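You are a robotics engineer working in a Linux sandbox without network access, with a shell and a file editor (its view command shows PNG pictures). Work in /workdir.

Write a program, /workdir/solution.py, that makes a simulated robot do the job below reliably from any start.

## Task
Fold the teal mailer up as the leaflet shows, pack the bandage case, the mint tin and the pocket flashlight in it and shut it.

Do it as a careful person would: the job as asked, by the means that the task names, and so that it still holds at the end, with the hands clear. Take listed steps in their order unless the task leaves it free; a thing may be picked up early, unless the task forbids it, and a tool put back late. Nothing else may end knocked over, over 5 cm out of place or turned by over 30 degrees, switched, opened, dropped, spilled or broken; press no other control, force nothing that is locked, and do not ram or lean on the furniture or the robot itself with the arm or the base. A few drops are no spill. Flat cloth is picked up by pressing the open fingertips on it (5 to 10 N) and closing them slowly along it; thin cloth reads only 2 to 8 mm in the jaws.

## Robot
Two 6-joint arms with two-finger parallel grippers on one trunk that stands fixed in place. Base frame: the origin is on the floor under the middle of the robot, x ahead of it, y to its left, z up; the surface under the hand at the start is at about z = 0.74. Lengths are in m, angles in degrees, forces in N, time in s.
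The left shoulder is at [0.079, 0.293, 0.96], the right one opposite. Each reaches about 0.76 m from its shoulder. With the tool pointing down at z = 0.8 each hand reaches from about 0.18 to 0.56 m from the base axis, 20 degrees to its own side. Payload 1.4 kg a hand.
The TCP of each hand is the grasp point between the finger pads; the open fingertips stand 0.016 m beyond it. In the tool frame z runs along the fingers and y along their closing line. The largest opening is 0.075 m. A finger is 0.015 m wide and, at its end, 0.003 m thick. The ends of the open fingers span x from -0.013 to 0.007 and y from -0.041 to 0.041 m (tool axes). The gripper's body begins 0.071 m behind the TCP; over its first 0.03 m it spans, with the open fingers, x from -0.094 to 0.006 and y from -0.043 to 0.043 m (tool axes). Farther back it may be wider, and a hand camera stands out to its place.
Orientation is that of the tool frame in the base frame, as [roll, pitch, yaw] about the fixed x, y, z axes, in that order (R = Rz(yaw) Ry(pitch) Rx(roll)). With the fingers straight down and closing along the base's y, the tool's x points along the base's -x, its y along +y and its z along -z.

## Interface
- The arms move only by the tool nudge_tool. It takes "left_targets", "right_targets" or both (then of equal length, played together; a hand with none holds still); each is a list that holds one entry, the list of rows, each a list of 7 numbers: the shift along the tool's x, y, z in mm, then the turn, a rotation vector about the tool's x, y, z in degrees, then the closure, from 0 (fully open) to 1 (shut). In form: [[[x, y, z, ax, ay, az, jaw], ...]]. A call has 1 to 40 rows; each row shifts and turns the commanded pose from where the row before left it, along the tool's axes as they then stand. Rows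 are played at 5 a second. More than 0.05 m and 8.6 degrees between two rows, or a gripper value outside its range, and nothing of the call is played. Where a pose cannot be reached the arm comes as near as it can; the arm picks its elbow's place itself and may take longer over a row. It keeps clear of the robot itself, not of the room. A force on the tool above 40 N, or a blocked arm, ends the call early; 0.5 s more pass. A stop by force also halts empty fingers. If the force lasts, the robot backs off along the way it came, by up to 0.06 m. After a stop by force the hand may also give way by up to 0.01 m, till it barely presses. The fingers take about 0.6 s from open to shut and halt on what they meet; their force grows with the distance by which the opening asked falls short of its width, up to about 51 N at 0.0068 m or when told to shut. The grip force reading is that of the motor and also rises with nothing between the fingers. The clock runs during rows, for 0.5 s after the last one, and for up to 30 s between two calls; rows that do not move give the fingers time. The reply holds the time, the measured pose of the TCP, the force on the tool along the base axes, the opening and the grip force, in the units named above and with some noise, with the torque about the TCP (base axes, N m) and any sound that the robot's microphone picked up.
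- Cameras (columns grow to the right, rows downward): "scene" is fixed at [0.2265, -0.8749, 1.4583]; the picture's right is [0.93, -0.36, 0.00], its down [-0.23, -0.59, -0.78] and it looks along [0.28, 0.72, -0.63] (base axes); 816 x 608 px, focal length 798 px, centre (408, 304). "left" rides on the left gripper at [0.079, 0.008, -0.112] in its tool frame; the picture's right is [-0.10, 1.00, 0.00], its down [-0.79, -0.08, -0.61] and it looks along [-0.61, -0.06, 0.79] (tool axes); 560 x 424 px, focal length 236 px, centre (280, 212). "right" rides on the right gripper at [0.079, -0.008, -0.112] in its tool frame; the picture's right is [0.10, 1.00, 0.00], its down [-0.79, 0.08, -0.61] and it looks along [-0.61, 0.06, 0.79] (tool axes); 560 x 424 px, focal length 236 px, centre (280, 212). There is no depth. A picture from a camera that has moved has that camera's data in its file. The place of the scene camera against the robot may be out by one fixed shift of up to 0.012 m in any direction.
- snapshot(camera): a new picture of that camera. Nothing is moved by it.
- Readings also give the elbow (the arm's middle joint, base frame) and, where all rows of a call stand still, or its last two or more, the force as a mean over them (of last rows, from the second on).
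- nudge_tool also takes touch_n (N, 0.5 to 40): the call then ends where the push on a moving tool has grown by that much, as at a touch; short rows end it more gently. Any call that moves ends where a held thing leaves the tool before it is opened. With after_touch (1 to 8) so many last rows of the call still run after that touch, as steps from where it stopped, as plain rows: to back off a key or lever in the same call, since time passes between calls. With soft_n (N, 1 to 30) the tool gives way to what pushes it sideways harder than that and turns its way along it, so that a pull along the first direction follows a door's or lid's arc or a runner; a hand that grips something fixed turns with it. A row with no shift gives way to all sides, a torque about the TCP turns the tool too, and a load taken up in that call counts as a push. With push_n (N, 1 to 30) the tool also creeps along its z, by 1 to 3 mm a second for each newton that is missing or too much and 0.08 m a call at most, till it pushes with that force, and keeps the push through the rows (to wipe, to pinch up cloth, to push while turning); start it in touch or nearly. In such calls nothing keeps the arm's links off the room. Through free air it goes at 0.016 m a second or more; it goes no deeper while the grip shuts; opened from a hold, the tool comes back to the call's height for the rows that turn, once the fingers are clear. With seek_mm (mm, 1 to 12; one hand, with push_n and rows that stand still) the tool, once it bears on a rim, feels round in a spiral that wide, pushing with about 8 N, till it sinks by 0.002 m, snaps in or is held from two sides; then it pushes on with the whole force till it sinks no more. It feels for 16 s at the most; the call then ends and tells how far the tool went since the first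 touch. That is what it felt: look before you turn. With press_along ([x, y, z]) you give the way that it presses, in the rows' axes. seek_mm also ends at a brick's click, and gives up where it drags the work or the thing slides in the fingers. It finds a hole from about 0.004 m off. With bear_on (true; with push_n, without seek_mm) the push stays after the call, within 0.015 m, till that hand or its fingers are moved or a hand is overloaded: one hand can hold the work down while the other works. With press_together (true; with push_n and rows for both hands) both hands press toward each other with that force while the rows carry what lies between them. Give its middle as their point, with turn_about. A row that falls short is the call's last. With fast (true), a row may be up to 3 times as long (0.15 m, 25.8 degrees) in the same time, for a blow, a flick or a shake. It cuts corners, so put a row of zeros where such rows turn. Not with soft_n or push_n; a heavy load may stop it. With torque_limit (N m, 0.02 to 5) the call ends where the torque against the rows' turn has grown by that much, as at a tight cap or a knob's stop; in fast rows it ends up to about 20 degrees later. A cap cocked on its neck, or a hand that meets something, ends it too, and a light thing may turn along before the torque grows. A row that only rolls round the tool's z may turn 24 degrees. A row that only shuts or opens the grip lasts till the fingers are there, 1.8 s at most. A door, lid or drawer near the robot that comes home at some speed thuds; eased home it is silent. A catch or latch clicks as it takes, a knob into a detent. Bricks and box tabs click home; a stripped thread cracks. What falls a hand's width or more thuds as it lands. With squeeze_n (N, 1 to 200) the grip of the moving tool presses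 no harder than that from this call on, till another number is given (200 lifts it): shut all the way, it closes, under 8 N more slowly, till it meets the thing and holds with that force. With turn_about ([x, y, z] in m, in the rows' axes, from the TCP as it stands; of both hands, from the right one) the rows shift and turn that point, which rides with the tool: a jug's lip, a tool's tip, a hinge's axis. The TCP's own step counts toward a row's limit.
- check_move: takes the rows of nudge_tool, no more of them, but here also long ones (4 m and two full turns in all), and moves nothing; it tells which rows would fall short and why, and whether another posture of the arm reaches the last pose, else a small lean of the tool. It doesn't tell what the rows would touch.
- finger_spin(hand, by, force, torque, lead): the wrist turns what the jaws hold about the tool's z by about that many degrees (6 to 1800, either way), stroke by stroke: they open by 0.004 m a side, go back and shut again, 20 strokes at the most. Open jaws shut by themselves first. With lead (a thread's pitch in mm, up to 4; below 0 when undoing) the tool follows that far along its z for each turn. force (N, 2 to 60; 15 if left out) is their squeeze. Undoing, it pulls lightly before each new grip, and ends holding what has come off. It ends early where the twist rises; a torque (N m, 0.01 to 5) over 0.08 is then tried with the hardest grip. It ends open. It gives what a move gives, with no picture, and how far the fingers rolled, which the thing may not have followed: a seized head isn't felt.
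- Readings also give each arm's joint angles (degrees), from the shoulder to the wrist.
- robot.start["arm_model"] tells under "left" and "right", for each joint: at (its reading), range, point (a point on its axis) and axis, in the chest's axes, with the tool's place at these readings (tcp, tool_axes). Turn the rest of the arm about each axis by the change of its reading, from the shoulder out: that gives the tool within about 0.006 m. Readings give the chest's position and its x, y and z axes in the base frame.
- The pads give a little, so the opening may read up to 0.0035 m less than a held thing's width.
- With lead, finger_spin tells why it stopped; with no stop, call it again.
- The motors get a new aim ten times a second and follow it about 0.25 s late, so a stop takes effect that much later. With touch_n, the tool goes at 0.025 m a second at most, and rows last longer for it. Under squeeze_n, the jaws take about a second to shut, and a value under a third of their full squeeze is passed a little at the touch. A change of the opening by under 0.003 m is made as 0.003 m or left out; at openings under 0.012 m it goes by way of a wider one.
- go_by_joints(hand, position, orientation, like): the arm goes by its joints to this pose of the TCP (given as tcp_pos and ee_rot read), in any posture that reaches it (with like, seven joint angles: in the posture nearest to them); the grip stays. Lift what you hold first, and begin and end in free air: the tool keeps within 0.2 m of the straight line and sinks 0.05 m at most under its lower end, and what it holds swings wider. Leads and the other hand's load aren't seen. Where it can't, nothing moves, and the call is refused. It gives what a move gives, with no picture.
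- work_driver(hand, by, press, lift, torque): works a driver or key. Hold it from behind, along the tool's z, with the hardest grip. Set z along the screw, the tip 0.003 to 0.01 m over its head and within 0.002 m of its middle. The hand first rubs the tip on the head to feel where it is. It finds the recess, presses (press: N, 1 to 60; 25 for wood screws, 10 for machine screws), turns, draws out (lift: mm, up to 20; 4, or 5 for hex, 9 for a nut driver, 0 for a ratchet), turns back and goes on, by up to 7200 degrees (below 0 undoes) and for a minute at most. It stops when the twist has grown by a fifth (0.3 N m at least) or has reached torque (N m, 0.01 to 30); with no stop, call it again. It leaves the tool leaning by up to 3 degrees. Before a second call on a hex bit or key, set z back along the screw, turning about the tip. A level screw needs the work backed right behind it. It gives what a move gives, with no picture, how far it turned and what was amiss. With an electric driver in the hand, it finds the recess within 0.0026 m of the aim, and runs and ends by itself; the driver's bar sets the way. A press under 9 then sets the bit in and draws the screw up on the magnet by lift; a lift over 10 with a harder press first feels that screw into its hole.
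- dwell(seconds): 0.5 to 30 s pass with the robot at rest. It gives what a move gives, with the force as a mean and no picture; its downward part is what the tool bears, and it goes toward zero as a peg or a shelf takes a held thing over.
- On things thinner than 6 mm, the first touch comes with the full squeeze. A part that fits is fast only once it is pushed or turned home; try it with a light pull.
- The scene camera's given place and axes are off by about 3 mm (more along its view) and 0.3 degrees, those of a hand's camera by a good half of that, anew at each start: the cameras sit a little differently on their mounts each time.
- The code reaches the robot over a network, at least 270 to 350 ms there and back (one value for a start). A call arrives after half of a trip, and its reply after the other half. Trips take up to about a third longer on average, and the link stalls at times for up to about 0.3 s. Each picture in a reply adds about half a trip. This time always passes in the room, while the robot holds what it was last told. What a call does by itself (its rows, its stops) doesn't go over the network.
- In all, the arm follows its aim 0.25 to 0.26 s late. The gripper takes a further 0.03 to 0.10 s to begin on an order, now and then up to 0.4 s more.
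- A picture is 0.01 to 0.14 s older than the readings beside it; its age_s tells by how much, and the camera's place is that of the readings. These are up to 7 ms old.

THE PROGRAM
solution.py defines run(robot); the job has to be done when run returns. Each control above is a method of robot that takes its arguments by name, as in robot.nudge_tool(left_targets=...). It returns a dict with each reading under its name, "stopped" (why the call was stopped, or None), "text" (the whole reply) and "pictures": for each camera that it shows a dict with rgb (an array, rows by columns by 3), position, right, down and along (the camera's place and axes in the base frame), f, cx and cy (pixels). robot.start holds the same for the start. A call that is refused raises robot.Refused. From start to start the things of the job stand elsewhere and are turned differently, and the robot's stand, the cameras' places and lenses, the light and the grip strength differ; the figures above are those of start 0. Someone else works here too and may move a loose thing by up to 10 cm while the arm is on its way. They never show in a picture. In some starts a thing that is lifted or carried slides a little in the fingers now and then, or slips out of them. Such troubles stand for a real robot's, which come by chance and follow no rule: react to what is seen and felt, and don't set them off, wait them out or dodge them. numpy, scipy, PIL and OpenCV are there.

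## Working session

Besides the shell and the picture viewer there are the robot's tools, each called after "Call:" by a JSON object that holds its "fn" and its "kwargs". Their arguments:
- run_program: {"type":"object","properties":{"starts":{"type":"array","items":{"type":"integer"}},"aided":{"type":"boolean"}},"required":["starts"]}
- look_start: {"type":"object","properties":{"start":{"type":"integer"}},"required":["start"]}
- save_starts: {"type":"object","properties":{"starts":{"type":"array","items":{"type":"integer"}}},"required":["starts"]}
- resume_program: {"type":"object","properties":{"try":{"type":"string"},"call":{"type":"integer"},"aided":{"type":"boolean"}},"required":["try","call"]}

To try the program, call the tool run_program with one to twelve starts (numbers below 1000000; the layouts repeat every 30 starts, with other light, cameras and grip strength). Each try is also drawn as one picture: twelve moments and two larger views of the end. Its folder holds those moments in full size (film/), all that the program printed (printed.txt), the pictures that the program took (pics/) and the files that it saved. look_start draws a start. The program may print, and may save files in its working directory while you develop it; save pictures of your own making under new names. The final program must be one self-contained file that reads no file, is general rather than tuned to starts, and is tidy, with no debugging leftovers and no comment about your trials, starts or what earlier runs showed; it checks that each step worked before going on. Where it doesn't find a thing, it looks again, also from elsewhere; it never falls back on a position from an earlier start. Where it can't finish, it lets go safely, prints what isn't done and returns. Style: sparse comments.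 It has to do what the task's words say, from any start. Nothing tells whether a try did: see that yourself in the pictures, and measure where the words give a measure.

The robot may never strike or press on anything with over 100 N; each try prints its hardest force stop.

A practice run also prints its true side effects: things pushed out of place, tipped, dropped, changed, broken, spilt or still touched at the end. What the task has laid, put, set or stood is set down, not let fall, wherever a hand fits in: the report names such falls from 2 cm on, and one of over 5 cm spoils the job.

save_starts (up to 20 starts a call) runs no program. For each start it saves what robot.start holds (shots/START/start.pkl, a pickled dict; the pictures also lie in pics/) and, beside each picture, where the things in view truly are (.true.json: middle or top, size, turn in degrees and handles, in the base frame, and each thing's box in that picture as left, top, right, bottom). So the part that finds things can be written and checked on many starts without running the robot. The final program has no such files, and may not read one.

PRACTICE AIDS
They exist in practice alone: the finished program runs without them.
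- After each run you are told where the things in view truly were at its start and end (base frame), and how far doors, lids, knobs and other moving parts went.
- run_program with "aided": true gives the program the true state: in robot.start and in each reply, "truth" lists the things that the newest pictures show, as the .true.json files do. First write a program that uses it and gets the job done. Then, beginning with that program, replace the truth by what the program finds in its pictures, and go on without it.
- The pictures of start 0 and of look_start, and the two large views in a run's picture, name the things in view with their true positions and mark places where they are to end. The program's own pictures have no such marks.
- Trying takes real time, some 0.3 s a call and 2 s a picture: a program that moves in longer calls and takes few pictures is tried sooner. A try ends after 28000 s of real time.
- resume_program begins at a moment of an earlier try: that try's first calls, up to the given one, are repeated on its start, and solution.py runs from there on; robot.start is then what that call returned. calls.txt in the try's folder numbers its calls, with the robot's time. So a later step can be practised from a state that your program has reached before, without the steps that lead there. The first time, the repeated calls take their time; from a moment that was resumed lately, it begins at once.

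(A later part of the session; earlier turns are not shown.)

Call:
{"fn": "resume_program", "kwargs": {"try": "124_start95", "call": 490, "aided": true}}

```text
start 95: the program crashed; ended at 912 s after 1 calls; force stops 0; side effects: welcome box lid is still touched; picture: runs/125_start95/film.png
truly, at the start (base frame, m): teal mailer middle [0.352, 0.007, 0.741], turned -99.0 degrees; bandage case middle [0.259, 0.272, 0.748], turned 116.0 degrees; teal mailer inside top [0.356, 0.006, 0.743], turned -99.0 degrees; mint tin middle [0.608, 0.246, 0.748], turned -155.0 degrees; pocket flashlight middle [0.355, -0.313, 0.748], turned 157.0 degrees; teal mailer left front ear middle [0.278, 0.148, 0.741], turned to -0.0 degrees (shut 90.0, open 0.0); teal mailer left outer wall middle [0.374, 0.144, 0.741], turned to 0.0 degrees (shut 90.0, open 0.0); teal mailer left wall top middle [0.381, 0.182, 0.741], turned to 0.0 degrees (shut 90.0, open 0.0); teal mailer front wall middle [0.257, 0.022, 0.741], turned to 0.0 degrees (shut 90.0, open 0.0); teal mailer left inner wall middle [0.387, 0.22, 0.741], turned to 0.0 degrees (shut 90.0, open 0.0); teal mailer right front ear middle [0.237, -0.104, 0.741], turned to -0.0 degrees (shut 90.0, open 0.0); teal mailer left back ear middle [0.467, 0.117, 0.741], turned to 0.0 degrees (shut 90.0, open 0.0); teal mailer right outer wall middle [0.33, -0.13, 0.741], turned to 0.0 degrees (shut 90.0, open 0.0); teal mailer right wall top middle [0.324, -0.169, 0.741], turned to 0.0 degrees (shut 90.0, open 0.0); teal mailer back wall middle [0.448, -0.009, 0.741], turned to -0.0 degrees (shut 90.0, open 0.0); teal mailer right inner wall middle [0.317, -0.206, 0.741], turned to 0.0 degrees (shut 90.0,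 open 0.0)
truly, at the end (base frame, m): teal mailer middle [0.395, -0.005, 0.741], turned -76.0 degrees; bandage case middle [0.405, -0.014, 0.751], turned -163.0 degrees; teal mailer inside top [0.399, -0.004, 0.743], turned -76.0 degrees; mint tin middle [0.389, 0.046, 0.751], turned -164.0 degrees; pocket flashlight middle [0.417, -0.06, 0.751], turned -163.0 degrees; teal mailer front wall middle [0.335, -0.02, 0.777], turned to 89.3 degrees (shut 90.0, open 0.0); teal mailer tuck flap middle [0.338, -0.019, 0.776], turned to 88.5 degrees (shut 90.0, open 0.0); teal mailer lid middle [0.396, -0.005, 0.81], turned to 91.2 degrees (shut 90.0, open 0.0); teal mailer left back ear middle [0.403, 0.101, 0.775], turned to 89.6 degrees (shut 90.0, open 0.0); teal mailer back wall middle [0.454, 0.01, 0.777], turned to 91.0 degrees (shut 90.0, open 0.0); teal mailer left inner wall middle [0.372, 0.089, 0.778], turned to 91.0 degrees (shut 90.0, open 0.0); teal mailer left lid wing middle [0.374, 0.085, 0.784], turned to 89.2 degrees (shut 90.0, open 0.0); teal mailer left outer wall middle [0.37, 0.096, 0.777], turned to 89.6 degrees (shut 90.0, open 0.0); teal mailer right front ear middle [0.387, -0.11, 0.776], turned to 89.6 degrees (shut 90.0, open 0.0); teal mailer right lid wing middle [0.419, -0.094, 0.784], turned to 89.5 degrees (shut 90.0, open 0.0); teal mailer right wall top middle [0.42, -0.102, 0.813], turned to 89.1 degrees (shut 90.0, open 0.0)
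truly, parts that move: teal mailer left front ear turns from 90 (shut) to 0 (open) degrees: -0 at the start, -78.9 to 167.1 on the way, 89.6 at the end; teal mailer left outer wall turns from 90 (shut) to 0 (open) degrees: 0 at the start, 0 to 90.5 on the way, 89.6 at the end; teal mailer left wall top turns from 90 (shut) to 0 (open) degrees: 0 at the start, -0.6 to 90.5 on the way, 88.4 at the end; teal mailer front wall turns from 90 (shut) to 0 (open) degrees: 0 at the start, 0 to 161.7 on the way, 89.3 at the end; teal mailer left inner wall turns from 90 (shut) to 0 (open) degrees: 0 at the start, 0 to 138.2 on the way, 91 at the end; teal mailer right front ear turns from 90 (shut) to 0 (open) degrees: -0 at the start, -78.9 to 167.4 on the way, 89.6 at the end; teal mailer left back ear turns from 90 (shut) to 0 (open) degrees: 0 at the start, 0 to 172 on the way, 89.6 at the end; teal mailer right outer wall turns from 90 (shut) to 0 (open) degrees: 0 at the start, 0 to 90.5 on the way, 89.6 at the end
stopped None
time_s 911.5
left_tcp_pos [0.4638, 0.0929, 0.7437]
left_ee_rot [-138.2, -3.3, -166.8]
left_contact_force [-2.1, 2.2, 10.9]
left_mean force [-1.08, 2.07, 10.07]
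left_wrist_torque [-0.02, -0.09, 0.0]
left_opening 0.0
left_gripper_force 0.6
left_joint angles [11.5, 54.6, 0.0, 93.8, 13.7, 51.4, 32.3]
left_elbow [0.2911, 0.2528, 1.1132]
right_tcp_pos [0.3428, -0.026, 0.8191]
right_ee_rot [-166.6, -1.2, -75.9]
right_contact_force [-0.4, 0.0, 14.2]
right_mean force [-0.6, -0.26, 15.19]
right_wrist_torque [0.18, -0.51, 0.06]
right_opening 0.0749
right_gripper_force 0.0
right_joint angles [53.0, 32.2, 0.0, 102.8, 35.2, 99.3, -52.0]
right_elbow [0.157, -0.1721, 1.1842]
right joints allow a turn about the tool's z of [180.0, -60.0]
chest position [-0.0002, -0.0, 0.9599]
chest axes [[1.0, 0.0, 0.0004], [0.0, 1.0, 0.0], [-0.0004, 0.0, 1.0]]
-- scene
teal mailer [395.0, -5.0, 741.0] -76.0 0 None
bandage case [405.0, -14.0, 751.0] -163.0 0 None
Traceback (most recent call last):
  File "solution.py", line 9, in run
    print('--',c);show(robot.snapshot(camera=c))
                  ~~~~^^^^^^^^^^^^^^^^^^^^^^^^^^
  File "solution.py", line 3, in show
    print(t['name'].replace('teal mailer ',''),[round(1000*v,1) for v in t['centre']],t.get('yaw'),t.get('tilt'),t.get('now'))
                                                                         ~^^^^^^^^^^
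KeyError: 'centre'
```

```bash
cd /workdir; cat > solution.py <<'E'
def show(r):
    print([(t['name'].replace('teal mailer ',''),t.get('now')) for t in r.get('truth') or [] if 'now' in t])
def run(robot):
    r=robot.start
    for k in r:
        if k not in('truth','pictures','text','arm_model') and 'joint' not in k and 'chest' not in k and 'elbow' not in k: print(k,r[k])
    for i in range(3):
        show(robot.snapshot(camera='scene'));robot.dwell(seconds=4)
E
```

```text
(no output)
```

Call:
{"fn": "resume_program", "kwargs": {"try": "124_start95", "call": 491, "aided": true}}

```text
start 95: the program ran to its end; ended at 930 s after 6 calls; force stops 0; side effects: none; picture: runs/126_start95/film.png
truly, at the start (base frame, m): teal mailer middle [0.352, 0.007, 0.741], turned -99.0 degrees; bandage case middle [0.259, 0.272, 0.748], turned 116.0 degrees; teal mailer inside top [0.356, 0.006, 0.743], turned -99.0 degrees; mint tin middle [0.608, 0.246, 0.748], turned -155.0 degrees; pocket flashlight middle [0.355, -0.313, 0.748], turned 157.0 degrees; teal mailer left front ear middle [0.278, 0.148, 0.741], turned to -0.0 degrees (shut 90.0, open 0.0); teal mailer left outer wall middle [0.374, 0.144, 0.741], turned to 0.0 degrees (shut 90.0, open 0.0); teal mailer left wall top middle [0.381, 0.182, 0.741], turned to 0.0 degrees (shut 90.0, open 0.0); teal mailer front wall middle [0.257, 0.022, 0.741], turned to 0.0 degrees (shut 90.0, open 0.0); teal mailer left inner wall middle [0.387, 0.22, 0.741], turned to 0.0 degrees (shut 90.0, open 0.0); teal mailer right front ear middle [0.237, -0.104, 0.741], turned to -0.0 degrees (shut 90.0, open 0.0); teal mailer left back ear middle [0.467, 0.117, 0.741], turned to 0.0 degrees (shut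 90.0, open 0.0); teal mailer right outer wall middle [0.33, -0.13, 0.741], turned to 0.0 degrees (shut 90.0, open 0.0); teal mailer right wall top middle [0.324, -0.169, 0.741], turned to 0.0 degrees (shut 90.0, open 0.0); teal mailer back wall middle [0.448, -0.009, 0.741], turned to -0.0 degrees (shut 90.0, open 0.0); teal mailer right inner wall middle [0.317, -0.206, 0.741], turned to 0.0 degrees (shut 90.0, open 0.0)
truly, at the end (base frame, m): teal mailer middle [0.395, -0.005, 0.741], turned -76.0 degrees; bandage case middle [0.405, -0.014, 0.751], turned -163.0 degrees; teal mailer back wall middle [0.455, 0.01, 0.777], turned to 90.9 degrees (shut 90.0, open 0.0); teal mailer lid middle [0.396, -0.004, 0.821], turned to 80.9 degrees (shut 90.0, open 0.0); teal mailer left outer wall middle [0.37, 0.096, 0.777], turned to 89.6 degrees (shut 90.0, open 0.0); teal mailer tuck flap middle [0.339, -0.019, 0.797], turned to 97.5 degrees (shut 90.0, open 0.0); teal mailer left lid wing middle [0.37, 0.084, 0.795], turned to 89.1 degrees (shut 90.0, open 0.0); teal mailer left wall top middle [0.371, 0.093, 0.813], turned to 88.4 degrees (shut 90.0, open 0.0); teal mailer front wall middle [0.335, -0.02, 0.777], turned to 89.4 degrees (shut 90.0, open 0.0); teal mailer right wall top middle [0.42, -0.102, 0.813], turned to 89.1 degrees (shut 90.0, open 0.0); teal mailer right lid wing middle [0.415, -0.095, 0.795], turned to 89.5 degrees (shut 90.0, open 0.0); teal mailer right front ear middle [0.387, -0.11, 0.776], turned to 89.6 degrees (shut 90.0, open 0.0); teal mailer right inner wall middle [0.419, -0.098, 0.778], turned to 90.3 degrees (shut 90.0, open 0.0); teal mailer right outer wall middle [0.421, -0.105, 0.777], turned to 89.6 degrees (shut 90.0, open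 0.0)
truly, parts that move: teal mailer left front ear turns from 90 (shut) to 0 (open) degrees: -0 at the start, -0 to -0 on the way, -0 at the end; teal mailer left outer wall turns from 90 (shut) to 0 (open) degrees: 0 at the start, 0 to 89.6 on the way, 89.6 at the end; teal mailer left wall top turns from 90 (shut) to 0 (open) degrees: 0 at the start, 0 to 88.4 on the way, 88.4 at the end; teal mailer front wall turns from 90 (shut) to 0 (open) degrees: 0 at the start, 0 to 89.4 on the way, 89.4 at the end; teal mailer left inner wall turns from 90 (shut) to 0 (open) degrees: 0 at the start, 0 to 0 on the way, 0 at the end; teal mailer right front ear turns from 90 (shut) to 0 (open) degrees: -0 at the start, -0 to 89.6 on the way, 89.6 at the end; teal mailer left back ear turns from 90 (shut) to 0 (open) degrees: 0 at the start, 0 to 0 on the way, 0 at the end; teal mailer right outer wall turns from 90 (shut) to 0 (open) degrees: 0 at the start, 0 to 89.6 on the way, 89.6 at the end
stopped None
time_s 913.5
left_tcp_pos [0.4637, 0.0929, 0.7437]
left_ee_rot [-138.1, -3.4, -166.8]
left_contact_force [-2.7, 2.5, 10.9]
left_wrist_torque [0.01, -0.13, 0.01]
left_opening 0.0
left_gripper_force 0.4
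right_tcp_pos [0.3484, -0.0248, 0.8984]
right_ee_rot [-165.5, -1.3, -76.1]
right_contact_force [2.2, 2.6, -0.9]
right_wrist_torque [-0.01, -0.01, 0.01]
right_opening 0.0749
right_gripper_force 0.0
[('back wall', 90.9), ('lid', 80.9), ('left outer wall', 89.6), ('tuck flap', 97.5), ('left lid wing', 89.1), ('left wall top', 88.4), ('front wall', 89.4), ('right wall top', 89.1), ('right lid wing', 89.5), ('right front ear', 89.6), ('right inner wall', 90.3), ('right outer wall', 89.6)]
[('back wall', 90.9), ('lid', 80.9), ('left outer wall', 89.6), ('tuck flap', 97.5), ('left lid wing', 89.1), ('left wall top', 88.4), ('front wall', 89.4), ('right wall top', 89.1), ('right lid wing', 89.5), ('right front ear', 89.6), ('right inner wall', 90.3), ('right outer wall', 89.6)]
[('back wall', 90.9), ('lid', 80.9), ('left outer wall', 89.6), ('tuck flap', 97.5), ('left lid wing', 89.1), ('left wall top', 88.4), ('front wall', 89.4), ('right wall top', 89.1), ('right lid wing', 89.5), ('right front ear', 89.6), ('right inner wall', 90.3), ('right outer wall', 89.6)]
```

```bash
cd /workdir; for d in $(ls -d runs/* | sort -t_ -k1.6n | tail -90); do [ -f $d/log.txt ] && grep -q "  home" $d/log.txt && { echo "== $d"; grep -B2 -A3 "  home" $d/log.txt | grep -v -E "^==|CK|  down" | cut -c1-150; }; done 2>/dev/null | tail -120
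```

```text
look 471 achieve 0.1% (416,5,-101) lid=90 tuck=90 | T+13,-12,-2
| T+13,-12,-2
== runs/108_start60
  out (-11,-32,100) (6,-2,9) 49.4 | T-14,+5,+1 L=69 TF=104
  home (-11,-46,65) (0,1,14) | T-22,+8,+3 L=91 TF=88
look 497 achieve 0.0% (416,5,-100) lid=90 tuck=90 | T-9,+3,+1
| T-9,+3,+1
== runs/108_start66
  out (-11,-28,104) (3,-2,7) 51.0 | T-2,+5,-0 TF=104
  home (-12,-42,66) (0,-1,14) | T-11,+8,-0 L=91 TF=88
look 461 achieve 0.0% (420,10,-103) lid=90 tuck=90 | T+2,+2,+1
| T+2,+2,+1
== runs/108_start85
  out (-10,-28,105) (2,-0,6) 46.3 | T-1,-8,-2 L=68 TF=104
  home (-11,-42,66) (0,0,13) | T-9,-5,-2 L=91 TF=88
look 532 achieve 0.0% (429,-4,-103) lid=90 tuck=90 | T+1,-9,-1
| T+1,-9,-1
== runs/112_start100
  out (-10,-28,104) (3,-1,7) 48.7 | T-1,+3,+1 L=68 TF=105
  home (-12,-42,65) (-1,0,14) | T-7,+7,+2 L=91 TF=88
look 473 achieve 0.1% (428,3,-100) lid=90 tuck=90 | T-1,+3,+0
| T-1,+3,+0
== runs/112_start61
  out (-10,-27,105) (2,-1,6) 48.8 | T-17,+1,+0 L=68 TF=105
  home (-13,-41,68) (0,-0,14) | T-28,+5,-1 L=91 TF=88
look 490 achieve 0.0% (427,4,-102) lid=90 tuck=90 | T-15,+2,+1
| T-15,+2,+1
== runs/112_start67
  out (-12,-30,101) (5,-3,10) 47.8 | T+7,-8,-2 L=72 TF=103
  home (-11,-40,66) (-0,-0,13) | T+4,-6,-2 L=91 TF=88
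look 461 achieve 0.0% (434,-4,-104) lid=90 tuck=90 | T+4,-8,-1
| T+4,-8,-1
== runs/112_start68
  out (-10,-28,105) (3,-1,6) 52.4 | T-11,+13,+2 L=66 TF=105
  home (-12,-41,67) (1,-1,13) | T-18,+15,+2 L=91 TF=88
look 507 achieve 0.0% (431,-0,-101) lid=90 tuck=90 | T-7,+11,+2
| T-7,+11,+2
== runs/112_start71
  out (-12,-27,106) (2,-2,6) 52.2 | T+5,-0,-0 TF=105
  home (-12,-43,68) (0,-0,13) | T-6,+6,+2 L=91 TF=88
look 460 achieve 0.1% (417,10,-102) lid=90 tuck=90 | T+7,-2,+1
| T+7,-2,+1
== runs/112_start72
  out (-13,-28,105) (3,-3,6) 49.0 | T-3,+3,+0 TF=105
  home (-13,-43,66) (-1,1,12) | T-9,+6,+0 L=91 TF=88
look 464 achieve 0.0% (425,8,-102) lid=90 tuck=90 | T+1,+0,+0
| T+1,+0,+0
== runs/112_start73
  out (-10,-30,103) (3,-1,7) 49.6 | T+6,+10,+2 L=69 TF=104
  home (-12,-45,66) (-0,-0,14) | T-7,+15,+1 FW=89 L=91 TF=88
look 448 achieve 0.0% (423,4,-102) lid=90 tuck=90 | T+7,+8,+2
| T+7,+8,+2
== runs/112_start75
  out (-11,-26,105) (1,-2,6) 51.8 | T-4,+4,+0 L=67 TF=105
  home (-13,-40,66) (1,-1,13) | T-11,+7,+1 L=91 TF=88
look 440 achieve 0.0% (427,3,-101) lid=90 tuck=90 | T-3,+4,+1
| T-3,+4,+1
== runs/112_start77
  out (-10,-33,99) (6,-2,10) 40.9 | T-1,+4,+1 L=72 TF=103
  home (-9,-45,62) (0,-0,12) | T-10,+8,+1 L=91 TF=88
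look 469 achieve 0.0% (429,4,-105) lid=90 tuck=90 | T-8,+5,+2
| T-8,+5,+2
== runs/112_start78
  out (-11,-30,102) (4,-2,8) 46.5 | T+0,+3,+1 L=70 TF=104
  home (-12,-44,65) (-0,-1,14) | T-5,+4,+1 FW=89 L=91 TF=88
look 490 achieve 0.0% (425,0,-101) lid=88 tuck=90 | T-2,+3,+1
| T-2,+3,+1
== runs/112_start80
  out (-11,-26,107) (0,-1,4) 46.7 | T-4,-1,-2 TF=105
  home (-10,-41,67) (-0,0,13) | T-13,+4,+0 L=91 TF=88
look 487 achieve 0.0% (422,6,-102) lid=90 tuck=90 | T+0,-4,-0
| T+0,-4,-0
== runs/114_start74
  out (-11,-29,105) (4,-1,6) 49.0 | T+8,+2,-0 L=68 TF=105
  home (-9,-43,67) (-0,-0,12) | T+2,+4,-0 FW=89 L=91 TF=88
look 581 achieve 0.7% (407,2,-103) lid=90 tuck=90 | T+10,+1,+0
| T+10,+1,+0
== runs/115_start74
  stop (66,72,-1) (-0,0,7) | T+10,+2,-0
look 583 glance 0.5% (470,-15,-105)  | T+10,+2,-0
  home (-12,-41,70) (-1,0,14) | T+10,+2,-0 L=92 TF=88
look 591 achieve 1.1% (468,-15,-106) lid=89 tuck=90 | T+10,+1,+0
| T+10,+1,+0
== runs/116_start74
  out (-12,-32,104) (5,-4,7) 33.7 | T+21,+3,-4 L=70 TF=60
  home (-9,-41,70) (0,-0,14) | T+13,+6,-2 FW=91 L=87 TF=44
  anchor left (1,1,1)
  anchor right (-0,-1,1)
  scan lid 90.0 (55,50) 5.2940845
--
  stop (67,70,-1) (-2,-0,8) | T+11,+2,+1
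look 654 glance 0.9% (523,-15,-123)  | T+10,+2,+1
  home (-7,-50,66) (-2,0,14) | T+10,+2,+1 L=92 TF=88
  searched 0.0162 0.0162 (523,-15,-123)
look 662 achieve 1.6% (523,-15,-123) lid=89 tuck=90 | T+10,+2,-0 RIW=94
== runs/120_start76
  out (-11,-25,106) (-0,-1,4) 47.5 | T+9,-8,-2 TF=105
  home (-9,-40,68) (-0,0,14) | T+1,-5,-1 L=91 TF=88
  searched 0.0307 0.0312 (404,5,-101)
look 838 achieve 3.1% (405,5,-101) lid=88 tuck=90 | T+14,-10,-2
== runs/120_start82
  out (-11,-26,107) (0,-2,4) 44.7 | T+3,+5,+1 L=65 TF=106
  home (-12,-43,65) (-0,1,12) | T-8,+11,+3 FW=89 L=91 TF=88
look 955 achieve 0.0% (410,7,-101) lid=90 tuck=90 | T+6,+4,+2
| T+6,+4,+2
== runs/121_start76
  out (-10,-29,104) (3,-1,7) 46.1 | T+14,-10,-2 L=68 TF=104
  home (-10,-42,64) (1,-0,11) | T+6,-7,-4 L=91 TF=88
  searched 0.0328 0.0328 (405,8,-104)
look 801 achieve 3.3% (405,8,-104) lid=88 tuck=90 | T+14,-11,-2
== runs/122_start76
  out (10,-28,105) (2,1,6) 49.0 | T+10,-11,-1 L=68 TF=104
  home (9,-35,81) (-2,-1,18) | T+5,-14,-2 L=81 TF=98
look 715 achieve 0.3% (408,1,-78) lid=84 tuck=90 | T+16,-11,-2
| T+16,-11,-2
== runs/123_start76
  out (11,-27,104) (2,2,7) 51.1 | T+9,-10,-1 L=69 TF=104
  home (11,-40,69) (-0,0,14) | T+5,-12,-2 L=91 TF=88
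look 751 achieve 0.4% (405,-3,-79) lid=87 tuck=90 | T+16,-10,-2
| T+16,-10,-2
```

```bash
cd /workdir; for d in runs/112_* runs/120_* runs/121_* runs/123_*; do echo "$d $(sed -n '/== fold the tuck/,$p' $d/log.txt | grep -o -E ' (L|TF)=-?[0-9]+' | tr -d '\n')"; done; sed -n '/== fold the tuck/,$p' runs/123_start76/log.txt | cut -c1-140
```

```text
runs/112_start100  L=9 TF=16 TF=74 TF=82 L=11 TF=98 TF=109 L=2 TF=56 L=7 TF=76 L=10 TF=93 L=15 TF=117 TF=123 L=26 L=40 L=48 L=54 L=63 L=68 TF=105 L=91 TF=88
runs/112_start61  L=10 TF=16 TF=72 TF=85 L=13 TF=99 L=9 TF=104 L=3 TF=57 L=7 TF=78 TF=97 L=12 L=17 TF=118 TF=124 L=27 TF=128 L=41 TF=124 L=50 L=57 L=62 L=68 TF=105 L=91 TF=88
runs/112_start67  L=9 TF=17 L=12 TF=73 TF=76 TF=92 TF=107 L=2 TF=55 L=8 TF=78 L=11 TF=95 L=15 TF=117 TF=124 L=27 L=43 L=52 TF=121 L=58 L=67 L=72 TF=103 L=91 TF=88
runs/112_start68  L=10 TF=16 L=16 TF=68 TF=72 TF=90 TF=104 L=6 TF=53 L=9 TF=66 L=15 TF=94 TF=119 TF=127 L=27 TF=130 L=36 L=46 L=52 L=58 TF=126 L=63 L=66 TF=105 L=91 TF=88
runs/112_start71  L=10 TF=17 TF=74 TF=83 TF=101 TF=112 TF=58 L=1 L=6 TF=81 L=8 TF=98 L=11 L=16 TF=120 TF=125 L=25 L=37 L=47 TF=129 L=52 L=60 L=66 TF=125 TF=105 L=91 TF=88
runs/112_start72  L=9 TF=16 L=14 TF=70 TF=92 TF=108 L=4 TF=55 L=8 TF=69 L=14 TF=94 TF=116 TF=124 L=25 TF=127 L=39 TF=130 L=46 L=52 L=60 L=65 TF=127 TF=105 L=91 TF=88
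runs/112_start73  L=10 TF=15 L=16 TF=68 TF=92 TF=104 L=6 TF=53 L=9 TF=70 L=14 TF=92 L=20 TF=114 TF=122 L=31 TF=126 L=41 L=50 L=58 TF=123 L=64 L=69 TF=104 L=91 TF=88
runs/112_start74  L=16 TF=11 L=20 TF=63 TF=74 TF=90 L=9 TF=45 L=16 TF=54 TF=59 L=22 TF=80 L=29 TF=106 TF=110 L=37 TF=114 L=51 L=59 L=68 TF=105 L=76 TF=101
runs/112_start75  L=10 TF=16 L=13 TF=71 TF=77 TF=96 TF=109 L=3 TF=56 L=7 TF=72 L=12 TF=93 L=15 TF=116 TF=124 L=26 L=41 L=48 L=54 L=62 L=67 TF=105 L=91 TF=88
runs/112_start77  L=8 TF=15 L=12 TF=72 TF=74 TF=95 TF=111 L=4 TF=58 L=7 TF=78 TF=87 L=13 L=22 TF=110 TF=118 L=30 L=43 L=61 L=64 L=68 L=72 TF=103 L=91 TF=88
runs/112_start78  L=9 TF=16 L=13 TF=71 TF=84 TF=101 TF=112 L=4 TF=58 L=8 TF=74 L=13 TF=96 TF=116 L=16 TF=122 L=27 L=43 L=52 L=58 L=65 L=70 TF=104 L=91 TF=88
runs/112_start80  L=10 TF=15 L=13 TF=72 TF=75 TF=95 TF=105 L=4 TF=54 L=10 TF=77 L=12 TF=93 L=18 TF=117 TF=128 L=26 TF=135 L=36 L=44 L=50 L=57 L=64 TF=105 L=91 TF=88
runs/120_start76  L=7 TF=19 TF=81 TF=92 L=5 TF=109 TF=122 L=1 TF=64 L=5 TF=82 L=10 TF=102 TF=120 L=14 TF=128 L=27 TF=132 L=37 L=47 TF=136 L=53 L=59 L=65 TF=105 L=91 TF=88
runs/120_start82  L=7 TF=22 TF=80 TF=91 TF=106 L=3 TF=109 TF=61 TF=78 L=9 TF=94 L=13 TF=117 TF=125 L=26 L=39 L=51 L=56 TF=128 L=61 L=65 TF=106 L=91 TF=88
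runs/121_start76  L=7 TF=18 TF=80 TF=86 TF=106 TF=119 L=1 TF=62 L=5 TF=77 L=10 TF=91 L=14 TF=114 TF=121 L=28 L=42 L=52 L=58 L=65 L=68 TF=104 L=91 TF=88
runs/123_start76  L=6 TF=22 TF=82 TF=93 TF=110 TF=119 L=1 TF=62 L=6 TF=82 L=9 TF=101 L=14 TF=120 L=16 TF=127 L=30 TF=130 L=40 L=51 TF=127 L=57 L=64 TF=125 L=69 TF=104 L=91 TF=88
== fold the tuck 698 cpu7
CK 698 fold the tuck 1025s
look 701 glance 0.0% (416,-1,-80)  | T+13,-9,-1
  stop (-66,68,-3) (-2,1,8) | T+13,-9,-1
  searched 0.024 0.024 (416,-1,-80)
look 706 glance 2.4% (416,-1,-80)  | T+13,-9,-1
  pinch 2.2 | T+14,-10,-0 t1 L=6 TF=22
  swung (0,2,2) 2.2 | T+14,-9,-0 TF=82
  open (1,2,3) | T+14,-9,-0 TF=93
  follow (37,11,174) (-2,0,4) 41.0 | T+14,-9,-0 TF=110
  follow (37,16,169) (-2,-1,0) 41.0 | T+14,-9,-0 TF=119
look 720 achieve 0.1% (415,-1,-79) lid=5 tuck=62 | T+15,-9,-1 L=1 TF=62
== shut the lid 720 cpu10
CK 720 shut the lid 1066s
look 723 glance 0.1% (416,-1,-79)  | T+14,-9,-1
  stop (-65,73,-2) (-2,-0,7) | T+14,-10,-1
  searched 0.0257 0.0257 (416,-1,-79)
look 730 glance 2.6% (416,-1,-79)  | T+14,-10,-1
  follow (11,6,196) (-1,1,1) 74.9 | T+14,-10,-1 L=6 TF=82
  follow (12,-1,177) (-2,-7,-1) 74.9 | T+14,-9,-1 L=9 TF=101
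  follow (11,-5,175) (-1,-3,1) 74.9 | T+14,-9,-1
  follow (10,-14,148) (0,-7,-1) 53.6 | T+14,-9,-1 L=14 TF=120
  follow (10,-17,145) (-0,-5,3) 53.6 | T+14,-10,-1
  follow (10,-17,145) (0,-4,3) 53.6 | T+14,-10,-1
  lid (9,-9,146) 43.9 | T+12,-10,-1 L=16 TF=127
  down (-5,-2,-1) 36.7 | T+9,-10,-1 L=30 TF=130
  down (-2,-0,-0) 36.7 | T+9,-10,-1 L=40
  down (1,1,2) 36.7 | T+9,-10,-1 L=51 TF=127
  down (2,1,3) 36.4 | T+9,-10,-1 L=57
  down (4,1,6) 36.7 | T+9,-10,-1 L=64 TF=125
  out (11,-27,104) (2,2,7) 51.1 | T+9,-10,-1 L=69 TF=104
  home (11,-40,69) (-0,0,14) | T+5,-12,-2 L=91 TF=88
look 751 achieve 0.4% (405,-3,-79) lid=87 tuck=90 | T+16,-10,-2
CK 751 END 1124s
| T+16,-10,-2
```

```bash
cd /workdir; cat > solution.py <<'E'
import numpy as np
from scipy.spatial.transform import Rotation
def show(tag,r):
    print(tag,r.get('time_s'),[(t['name'].replace('teal mailer ',''),t.get('now')) for t in r.get('truth') or [] if 'now' in t and any(k in t['name'] for k in('lid','tuck'))],r.get('right_mean force'),r.get('heard'))
def run(robot):
    R=Rotation.from_euler('xyz',robot.start['right_ee_rot'],degrees=True).as_matrix()
    def up(d,n): return robot.nudge_tool(right_targets=[[[*map(float,R.T@np.array([0,0,d/n])),0,0,0,0]]*n+[[0,0,0,0,0,0,0]]*3])
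    for wait in(5,10,20,30,60):
        for _ in range(max(1,wait//30)): r=robot.dwell(seconds=min(wait,30))
        show(f'pressed {wait}',r);up(70,14);show(' free',robot.snapshot(camera='scene'));robot.dwell(seconds=10);show(' later',robot.snapshot(camera='scene'));up(-70,14);robot.snapshot(camera='scene')
E
```

```text
(no output)
```

Call:
{"fn": "resume_program", "kwargs": {"try": "124_start95", "call": 490, "aided": true}}

```text
start 95: the program ran to its end; ended at 1146 s after 36 calls; force stops 0; side effects: welcome box lid is still touched; picture: runs/127_start95/film.png
truly, at the start (base frame, m): teal mailer middle [0.352, 0.007, 0.741], turned -99.0 degrees; bandage case middle [0.259, 0.272, 0.748], turned 116.0 degrees; teal mailer inside top [0.356, 0.006, 0.743], turned -99.0 degrees; mint tin middle [0.608, 0.246, 0.748], turned -155.0 degrees; pocket flashlight middle [0.355, -0.313, 0.748], turned 157.0 degrees; teal mailer left front ear middle [0.278, 0.148, 0.741], turned to -0.0 degrees (shut 90.0, open 0.0); teal mailer left outer wall middle [0.374, 0.144, 0.741], turned to 0.0 degrees (shut 90.0, open 0.0); teal mailer left wall top middle [0.381, 0.182, 0.741], turned to 0.0 degrees (shut 90.0, open 0.0); teal mailer front wall middle [0.257, 0.022, 0.741], turned to 0.0 degrees (shut 90.0, open 0.0); teal mailer left inner wall middle [0.387, 0.22, 0.741], turned to 0.0 degrees (shut 90.0, open 0.0); teal mailer right front ear middle [0.237, -0.104, 0.741], turned to -0.0 degrees (shut 90.0, open 0.0); teal mailer left back ear middle [0.467, 0.117, 0.741], turned to 0.0 degrees (shut 90.0, open 0.0); teal mailer right outer wall middle [0.33, -0.13, 0.741], turned to 0.0 degrees (shut 90.0, open 0.0); teal mailer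 right wall top middle [0.324, -0.169, 0.741], turned to 0.0 degrees (shut 90.0, open 0.0); teal mailer back wall middle [0.448, -0.009, 0.741], turned to -0.0 degrees (shut 90.0, open 0.0); teal mailer right inner wall middle [0.317, -0.206, 0.741], turned to 0.0 degrees (shut 90.0, open 0.0)
truly, at the end (base frame, m): teal mailer middle [0.383, -0.013, 0.741], turned -75.0 degrees; teal mailer front wall middle [0.323, -0.029, 0.777], turned to 89.5 degrees (shut 90.0, open 0.0); teal mailer tuck flap middle [0.326, -0.028, 0.776], turned to 88.1 degrees (shut 90.0, open 0.0); teal mailer lid middle [0.383, -0.013, 0.81], turned to 91.5 degrees (shut 90.0, open 0.0); teal mailer back wall middle [0.442, 0.003, 0.777], turned to 90.7 degrees (shut 90.0, open 0.0); teal mailer right front ear middle [0.375, -0.118, 0.776], turned to 89.6 degrees (shut 90.0, open 0.0); teal mailer left lid wing middle [0.361, 0.077, 0.784], turned to 89.2 degrees (shut 90.0, open 0.0); teal mailer left outer wall middle [0.356, 0.087, 0.777], turned to 89.6 degrees (shut 90.0, open 0.0); teal mailer right wall top middle [0.408, -0.11, 0.813], turned to 89.0 degrees (shut 90.0, open 0.0); teal mailer right lid wing middle [0.408, -0.102, 0.784], turned to 89.5 degrees (shut 90.0, open 0.0); teal mailer right inner wall middle [0.407, -0.106, 0.778], turned to 90.4 degrees (shut 90.0, open 0.0); teal mailer left wall top middle [0.357, 0.084, 0.813], turned to 88.3 degrees (shut 90.0, open 0.0); teal mailer right outer wall middle [0.409, -0.113, 0.777], turned to 89.6 degrees (shut 90.0, open 0.0)
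truly, parts that move: teal mailer left front ear turns from 90 (shut) to 0 (open) degrees: -0 at the start, -0 to -0 on the way, -0 at the end; teal mailer left outer wall turns from 90 (shut) to 0 (open) degrees: 0 at the start, 0 to 89.6 on the way, 89.6 at the end; teal mailer left wall top turns from 90 (shut) to 0 (open) degrees: 0 at the start, 0 to 88.4 on the way, 88.3 at the end; teal mailer front wall turns from 90 (shut) to 0 (open) degrees: 0 at the start, 0 to 89.5 on the way, 89.5 at the end; teal mailer left inner wall turns from 90 (shut) to 0 (open) degrees: 0 at the start, 0 to 91.1 on the way, 91.1 at the end; teal mailer right front ear turns from 90 (shut) to 0 (open) degrees: -0 at the start, -0 to 89.6 on the way, 89.6 at the end; teal mailer left back ear turns from 90 (shut) to 0 (open) degrees: 0 at the start, 0 to 0 on the way, 0 at the end; teal mailer right outer wall turns from 90 (shut) to 0 (open) degrees: 0 at the start, 0 to 89.6 on the way, 89.6 at the end
pressed 5 917.3 [('tuck flap', 88.5), ('lid', 91.2), ('left lid wing', 89.2), ('right lid wing', 89.5)] [-0.59, -0.63, 14.58] None
 free None [('tuck flap', 88.5), ('lid', 91.1), ('left lid wing', 89.2), ('right lid wing', 89.5)] None None
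 later None [('tuck flap', 88.5), ('lid', 91.1), ('left lid wing', 89.2), ('right lid wing', 89.5)] None None
pressed 10 949.0 [('tuck flap', 88.1), ('lid', 91.5), ('left lid wing', 89.2), ('right lid wing', 89.5)] [-5.62, -0.51, 21.34] None
 free None [('tuck flap', 88.1), ('lid', 91.5), ('left lid wing', 89.2), ('right lid wing', 89.5)] None None
 later None [('tuck flap', 88.1), ('lid', 91.5), ('left lid wing', 89.2), ('right lid wing', 89.5)] None None
pressed 20 990.7 [('tuck flap', 88.1), ('lid', 91.5), ('left lid wing', 89.2), ('right lid wing', 89.5)] [-5.74, -0.42, 21.62] None
 free None [('tuck flap', 88.1), ('lid', 91.5), ('left lid wing', 89.2), ('right lid wing', 89.5)] None None
 later None [('tuck flap', 88.1), ('lid', 91.5), ('left lid wing', 89.2), ('right lid wing', 89.5)] None None
pressed 30 1042.3 [('tuck flap', 88.1), ('lid', 91.5), ('left lid wing', 89.2), ('right lid wing', 89.5)] [-5.99, -0.61, 21.81] None
 free None [('tuck flap', 88.1), ('lid', 91.5), ('left lid wing', 89.2), ('right lid wing', 89.5)] None None
 later None [('tuck flap', 88.1), ('lid', 91.5), ('left lid wing', 89.2), ('right lid wing', 89.5)] None None
pressed 60 1124.8 [('tuck flap', 88.1), ('lid', 91.5), ('left lid wing', 89.2), ('right lid wing', 89.5)] [-6.26, -0.76, 21.74] None
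 free None [('tuck flap', 88.1), ('lid', 91.5), ('left lid wing', 89.2), ('right lid wing', 89.5)] None None
 later None [('tuck flap', 88.1), ('lid', 91.5), ('left lid wing', 89.2), ('right lid wing', 89.5)] None None
```

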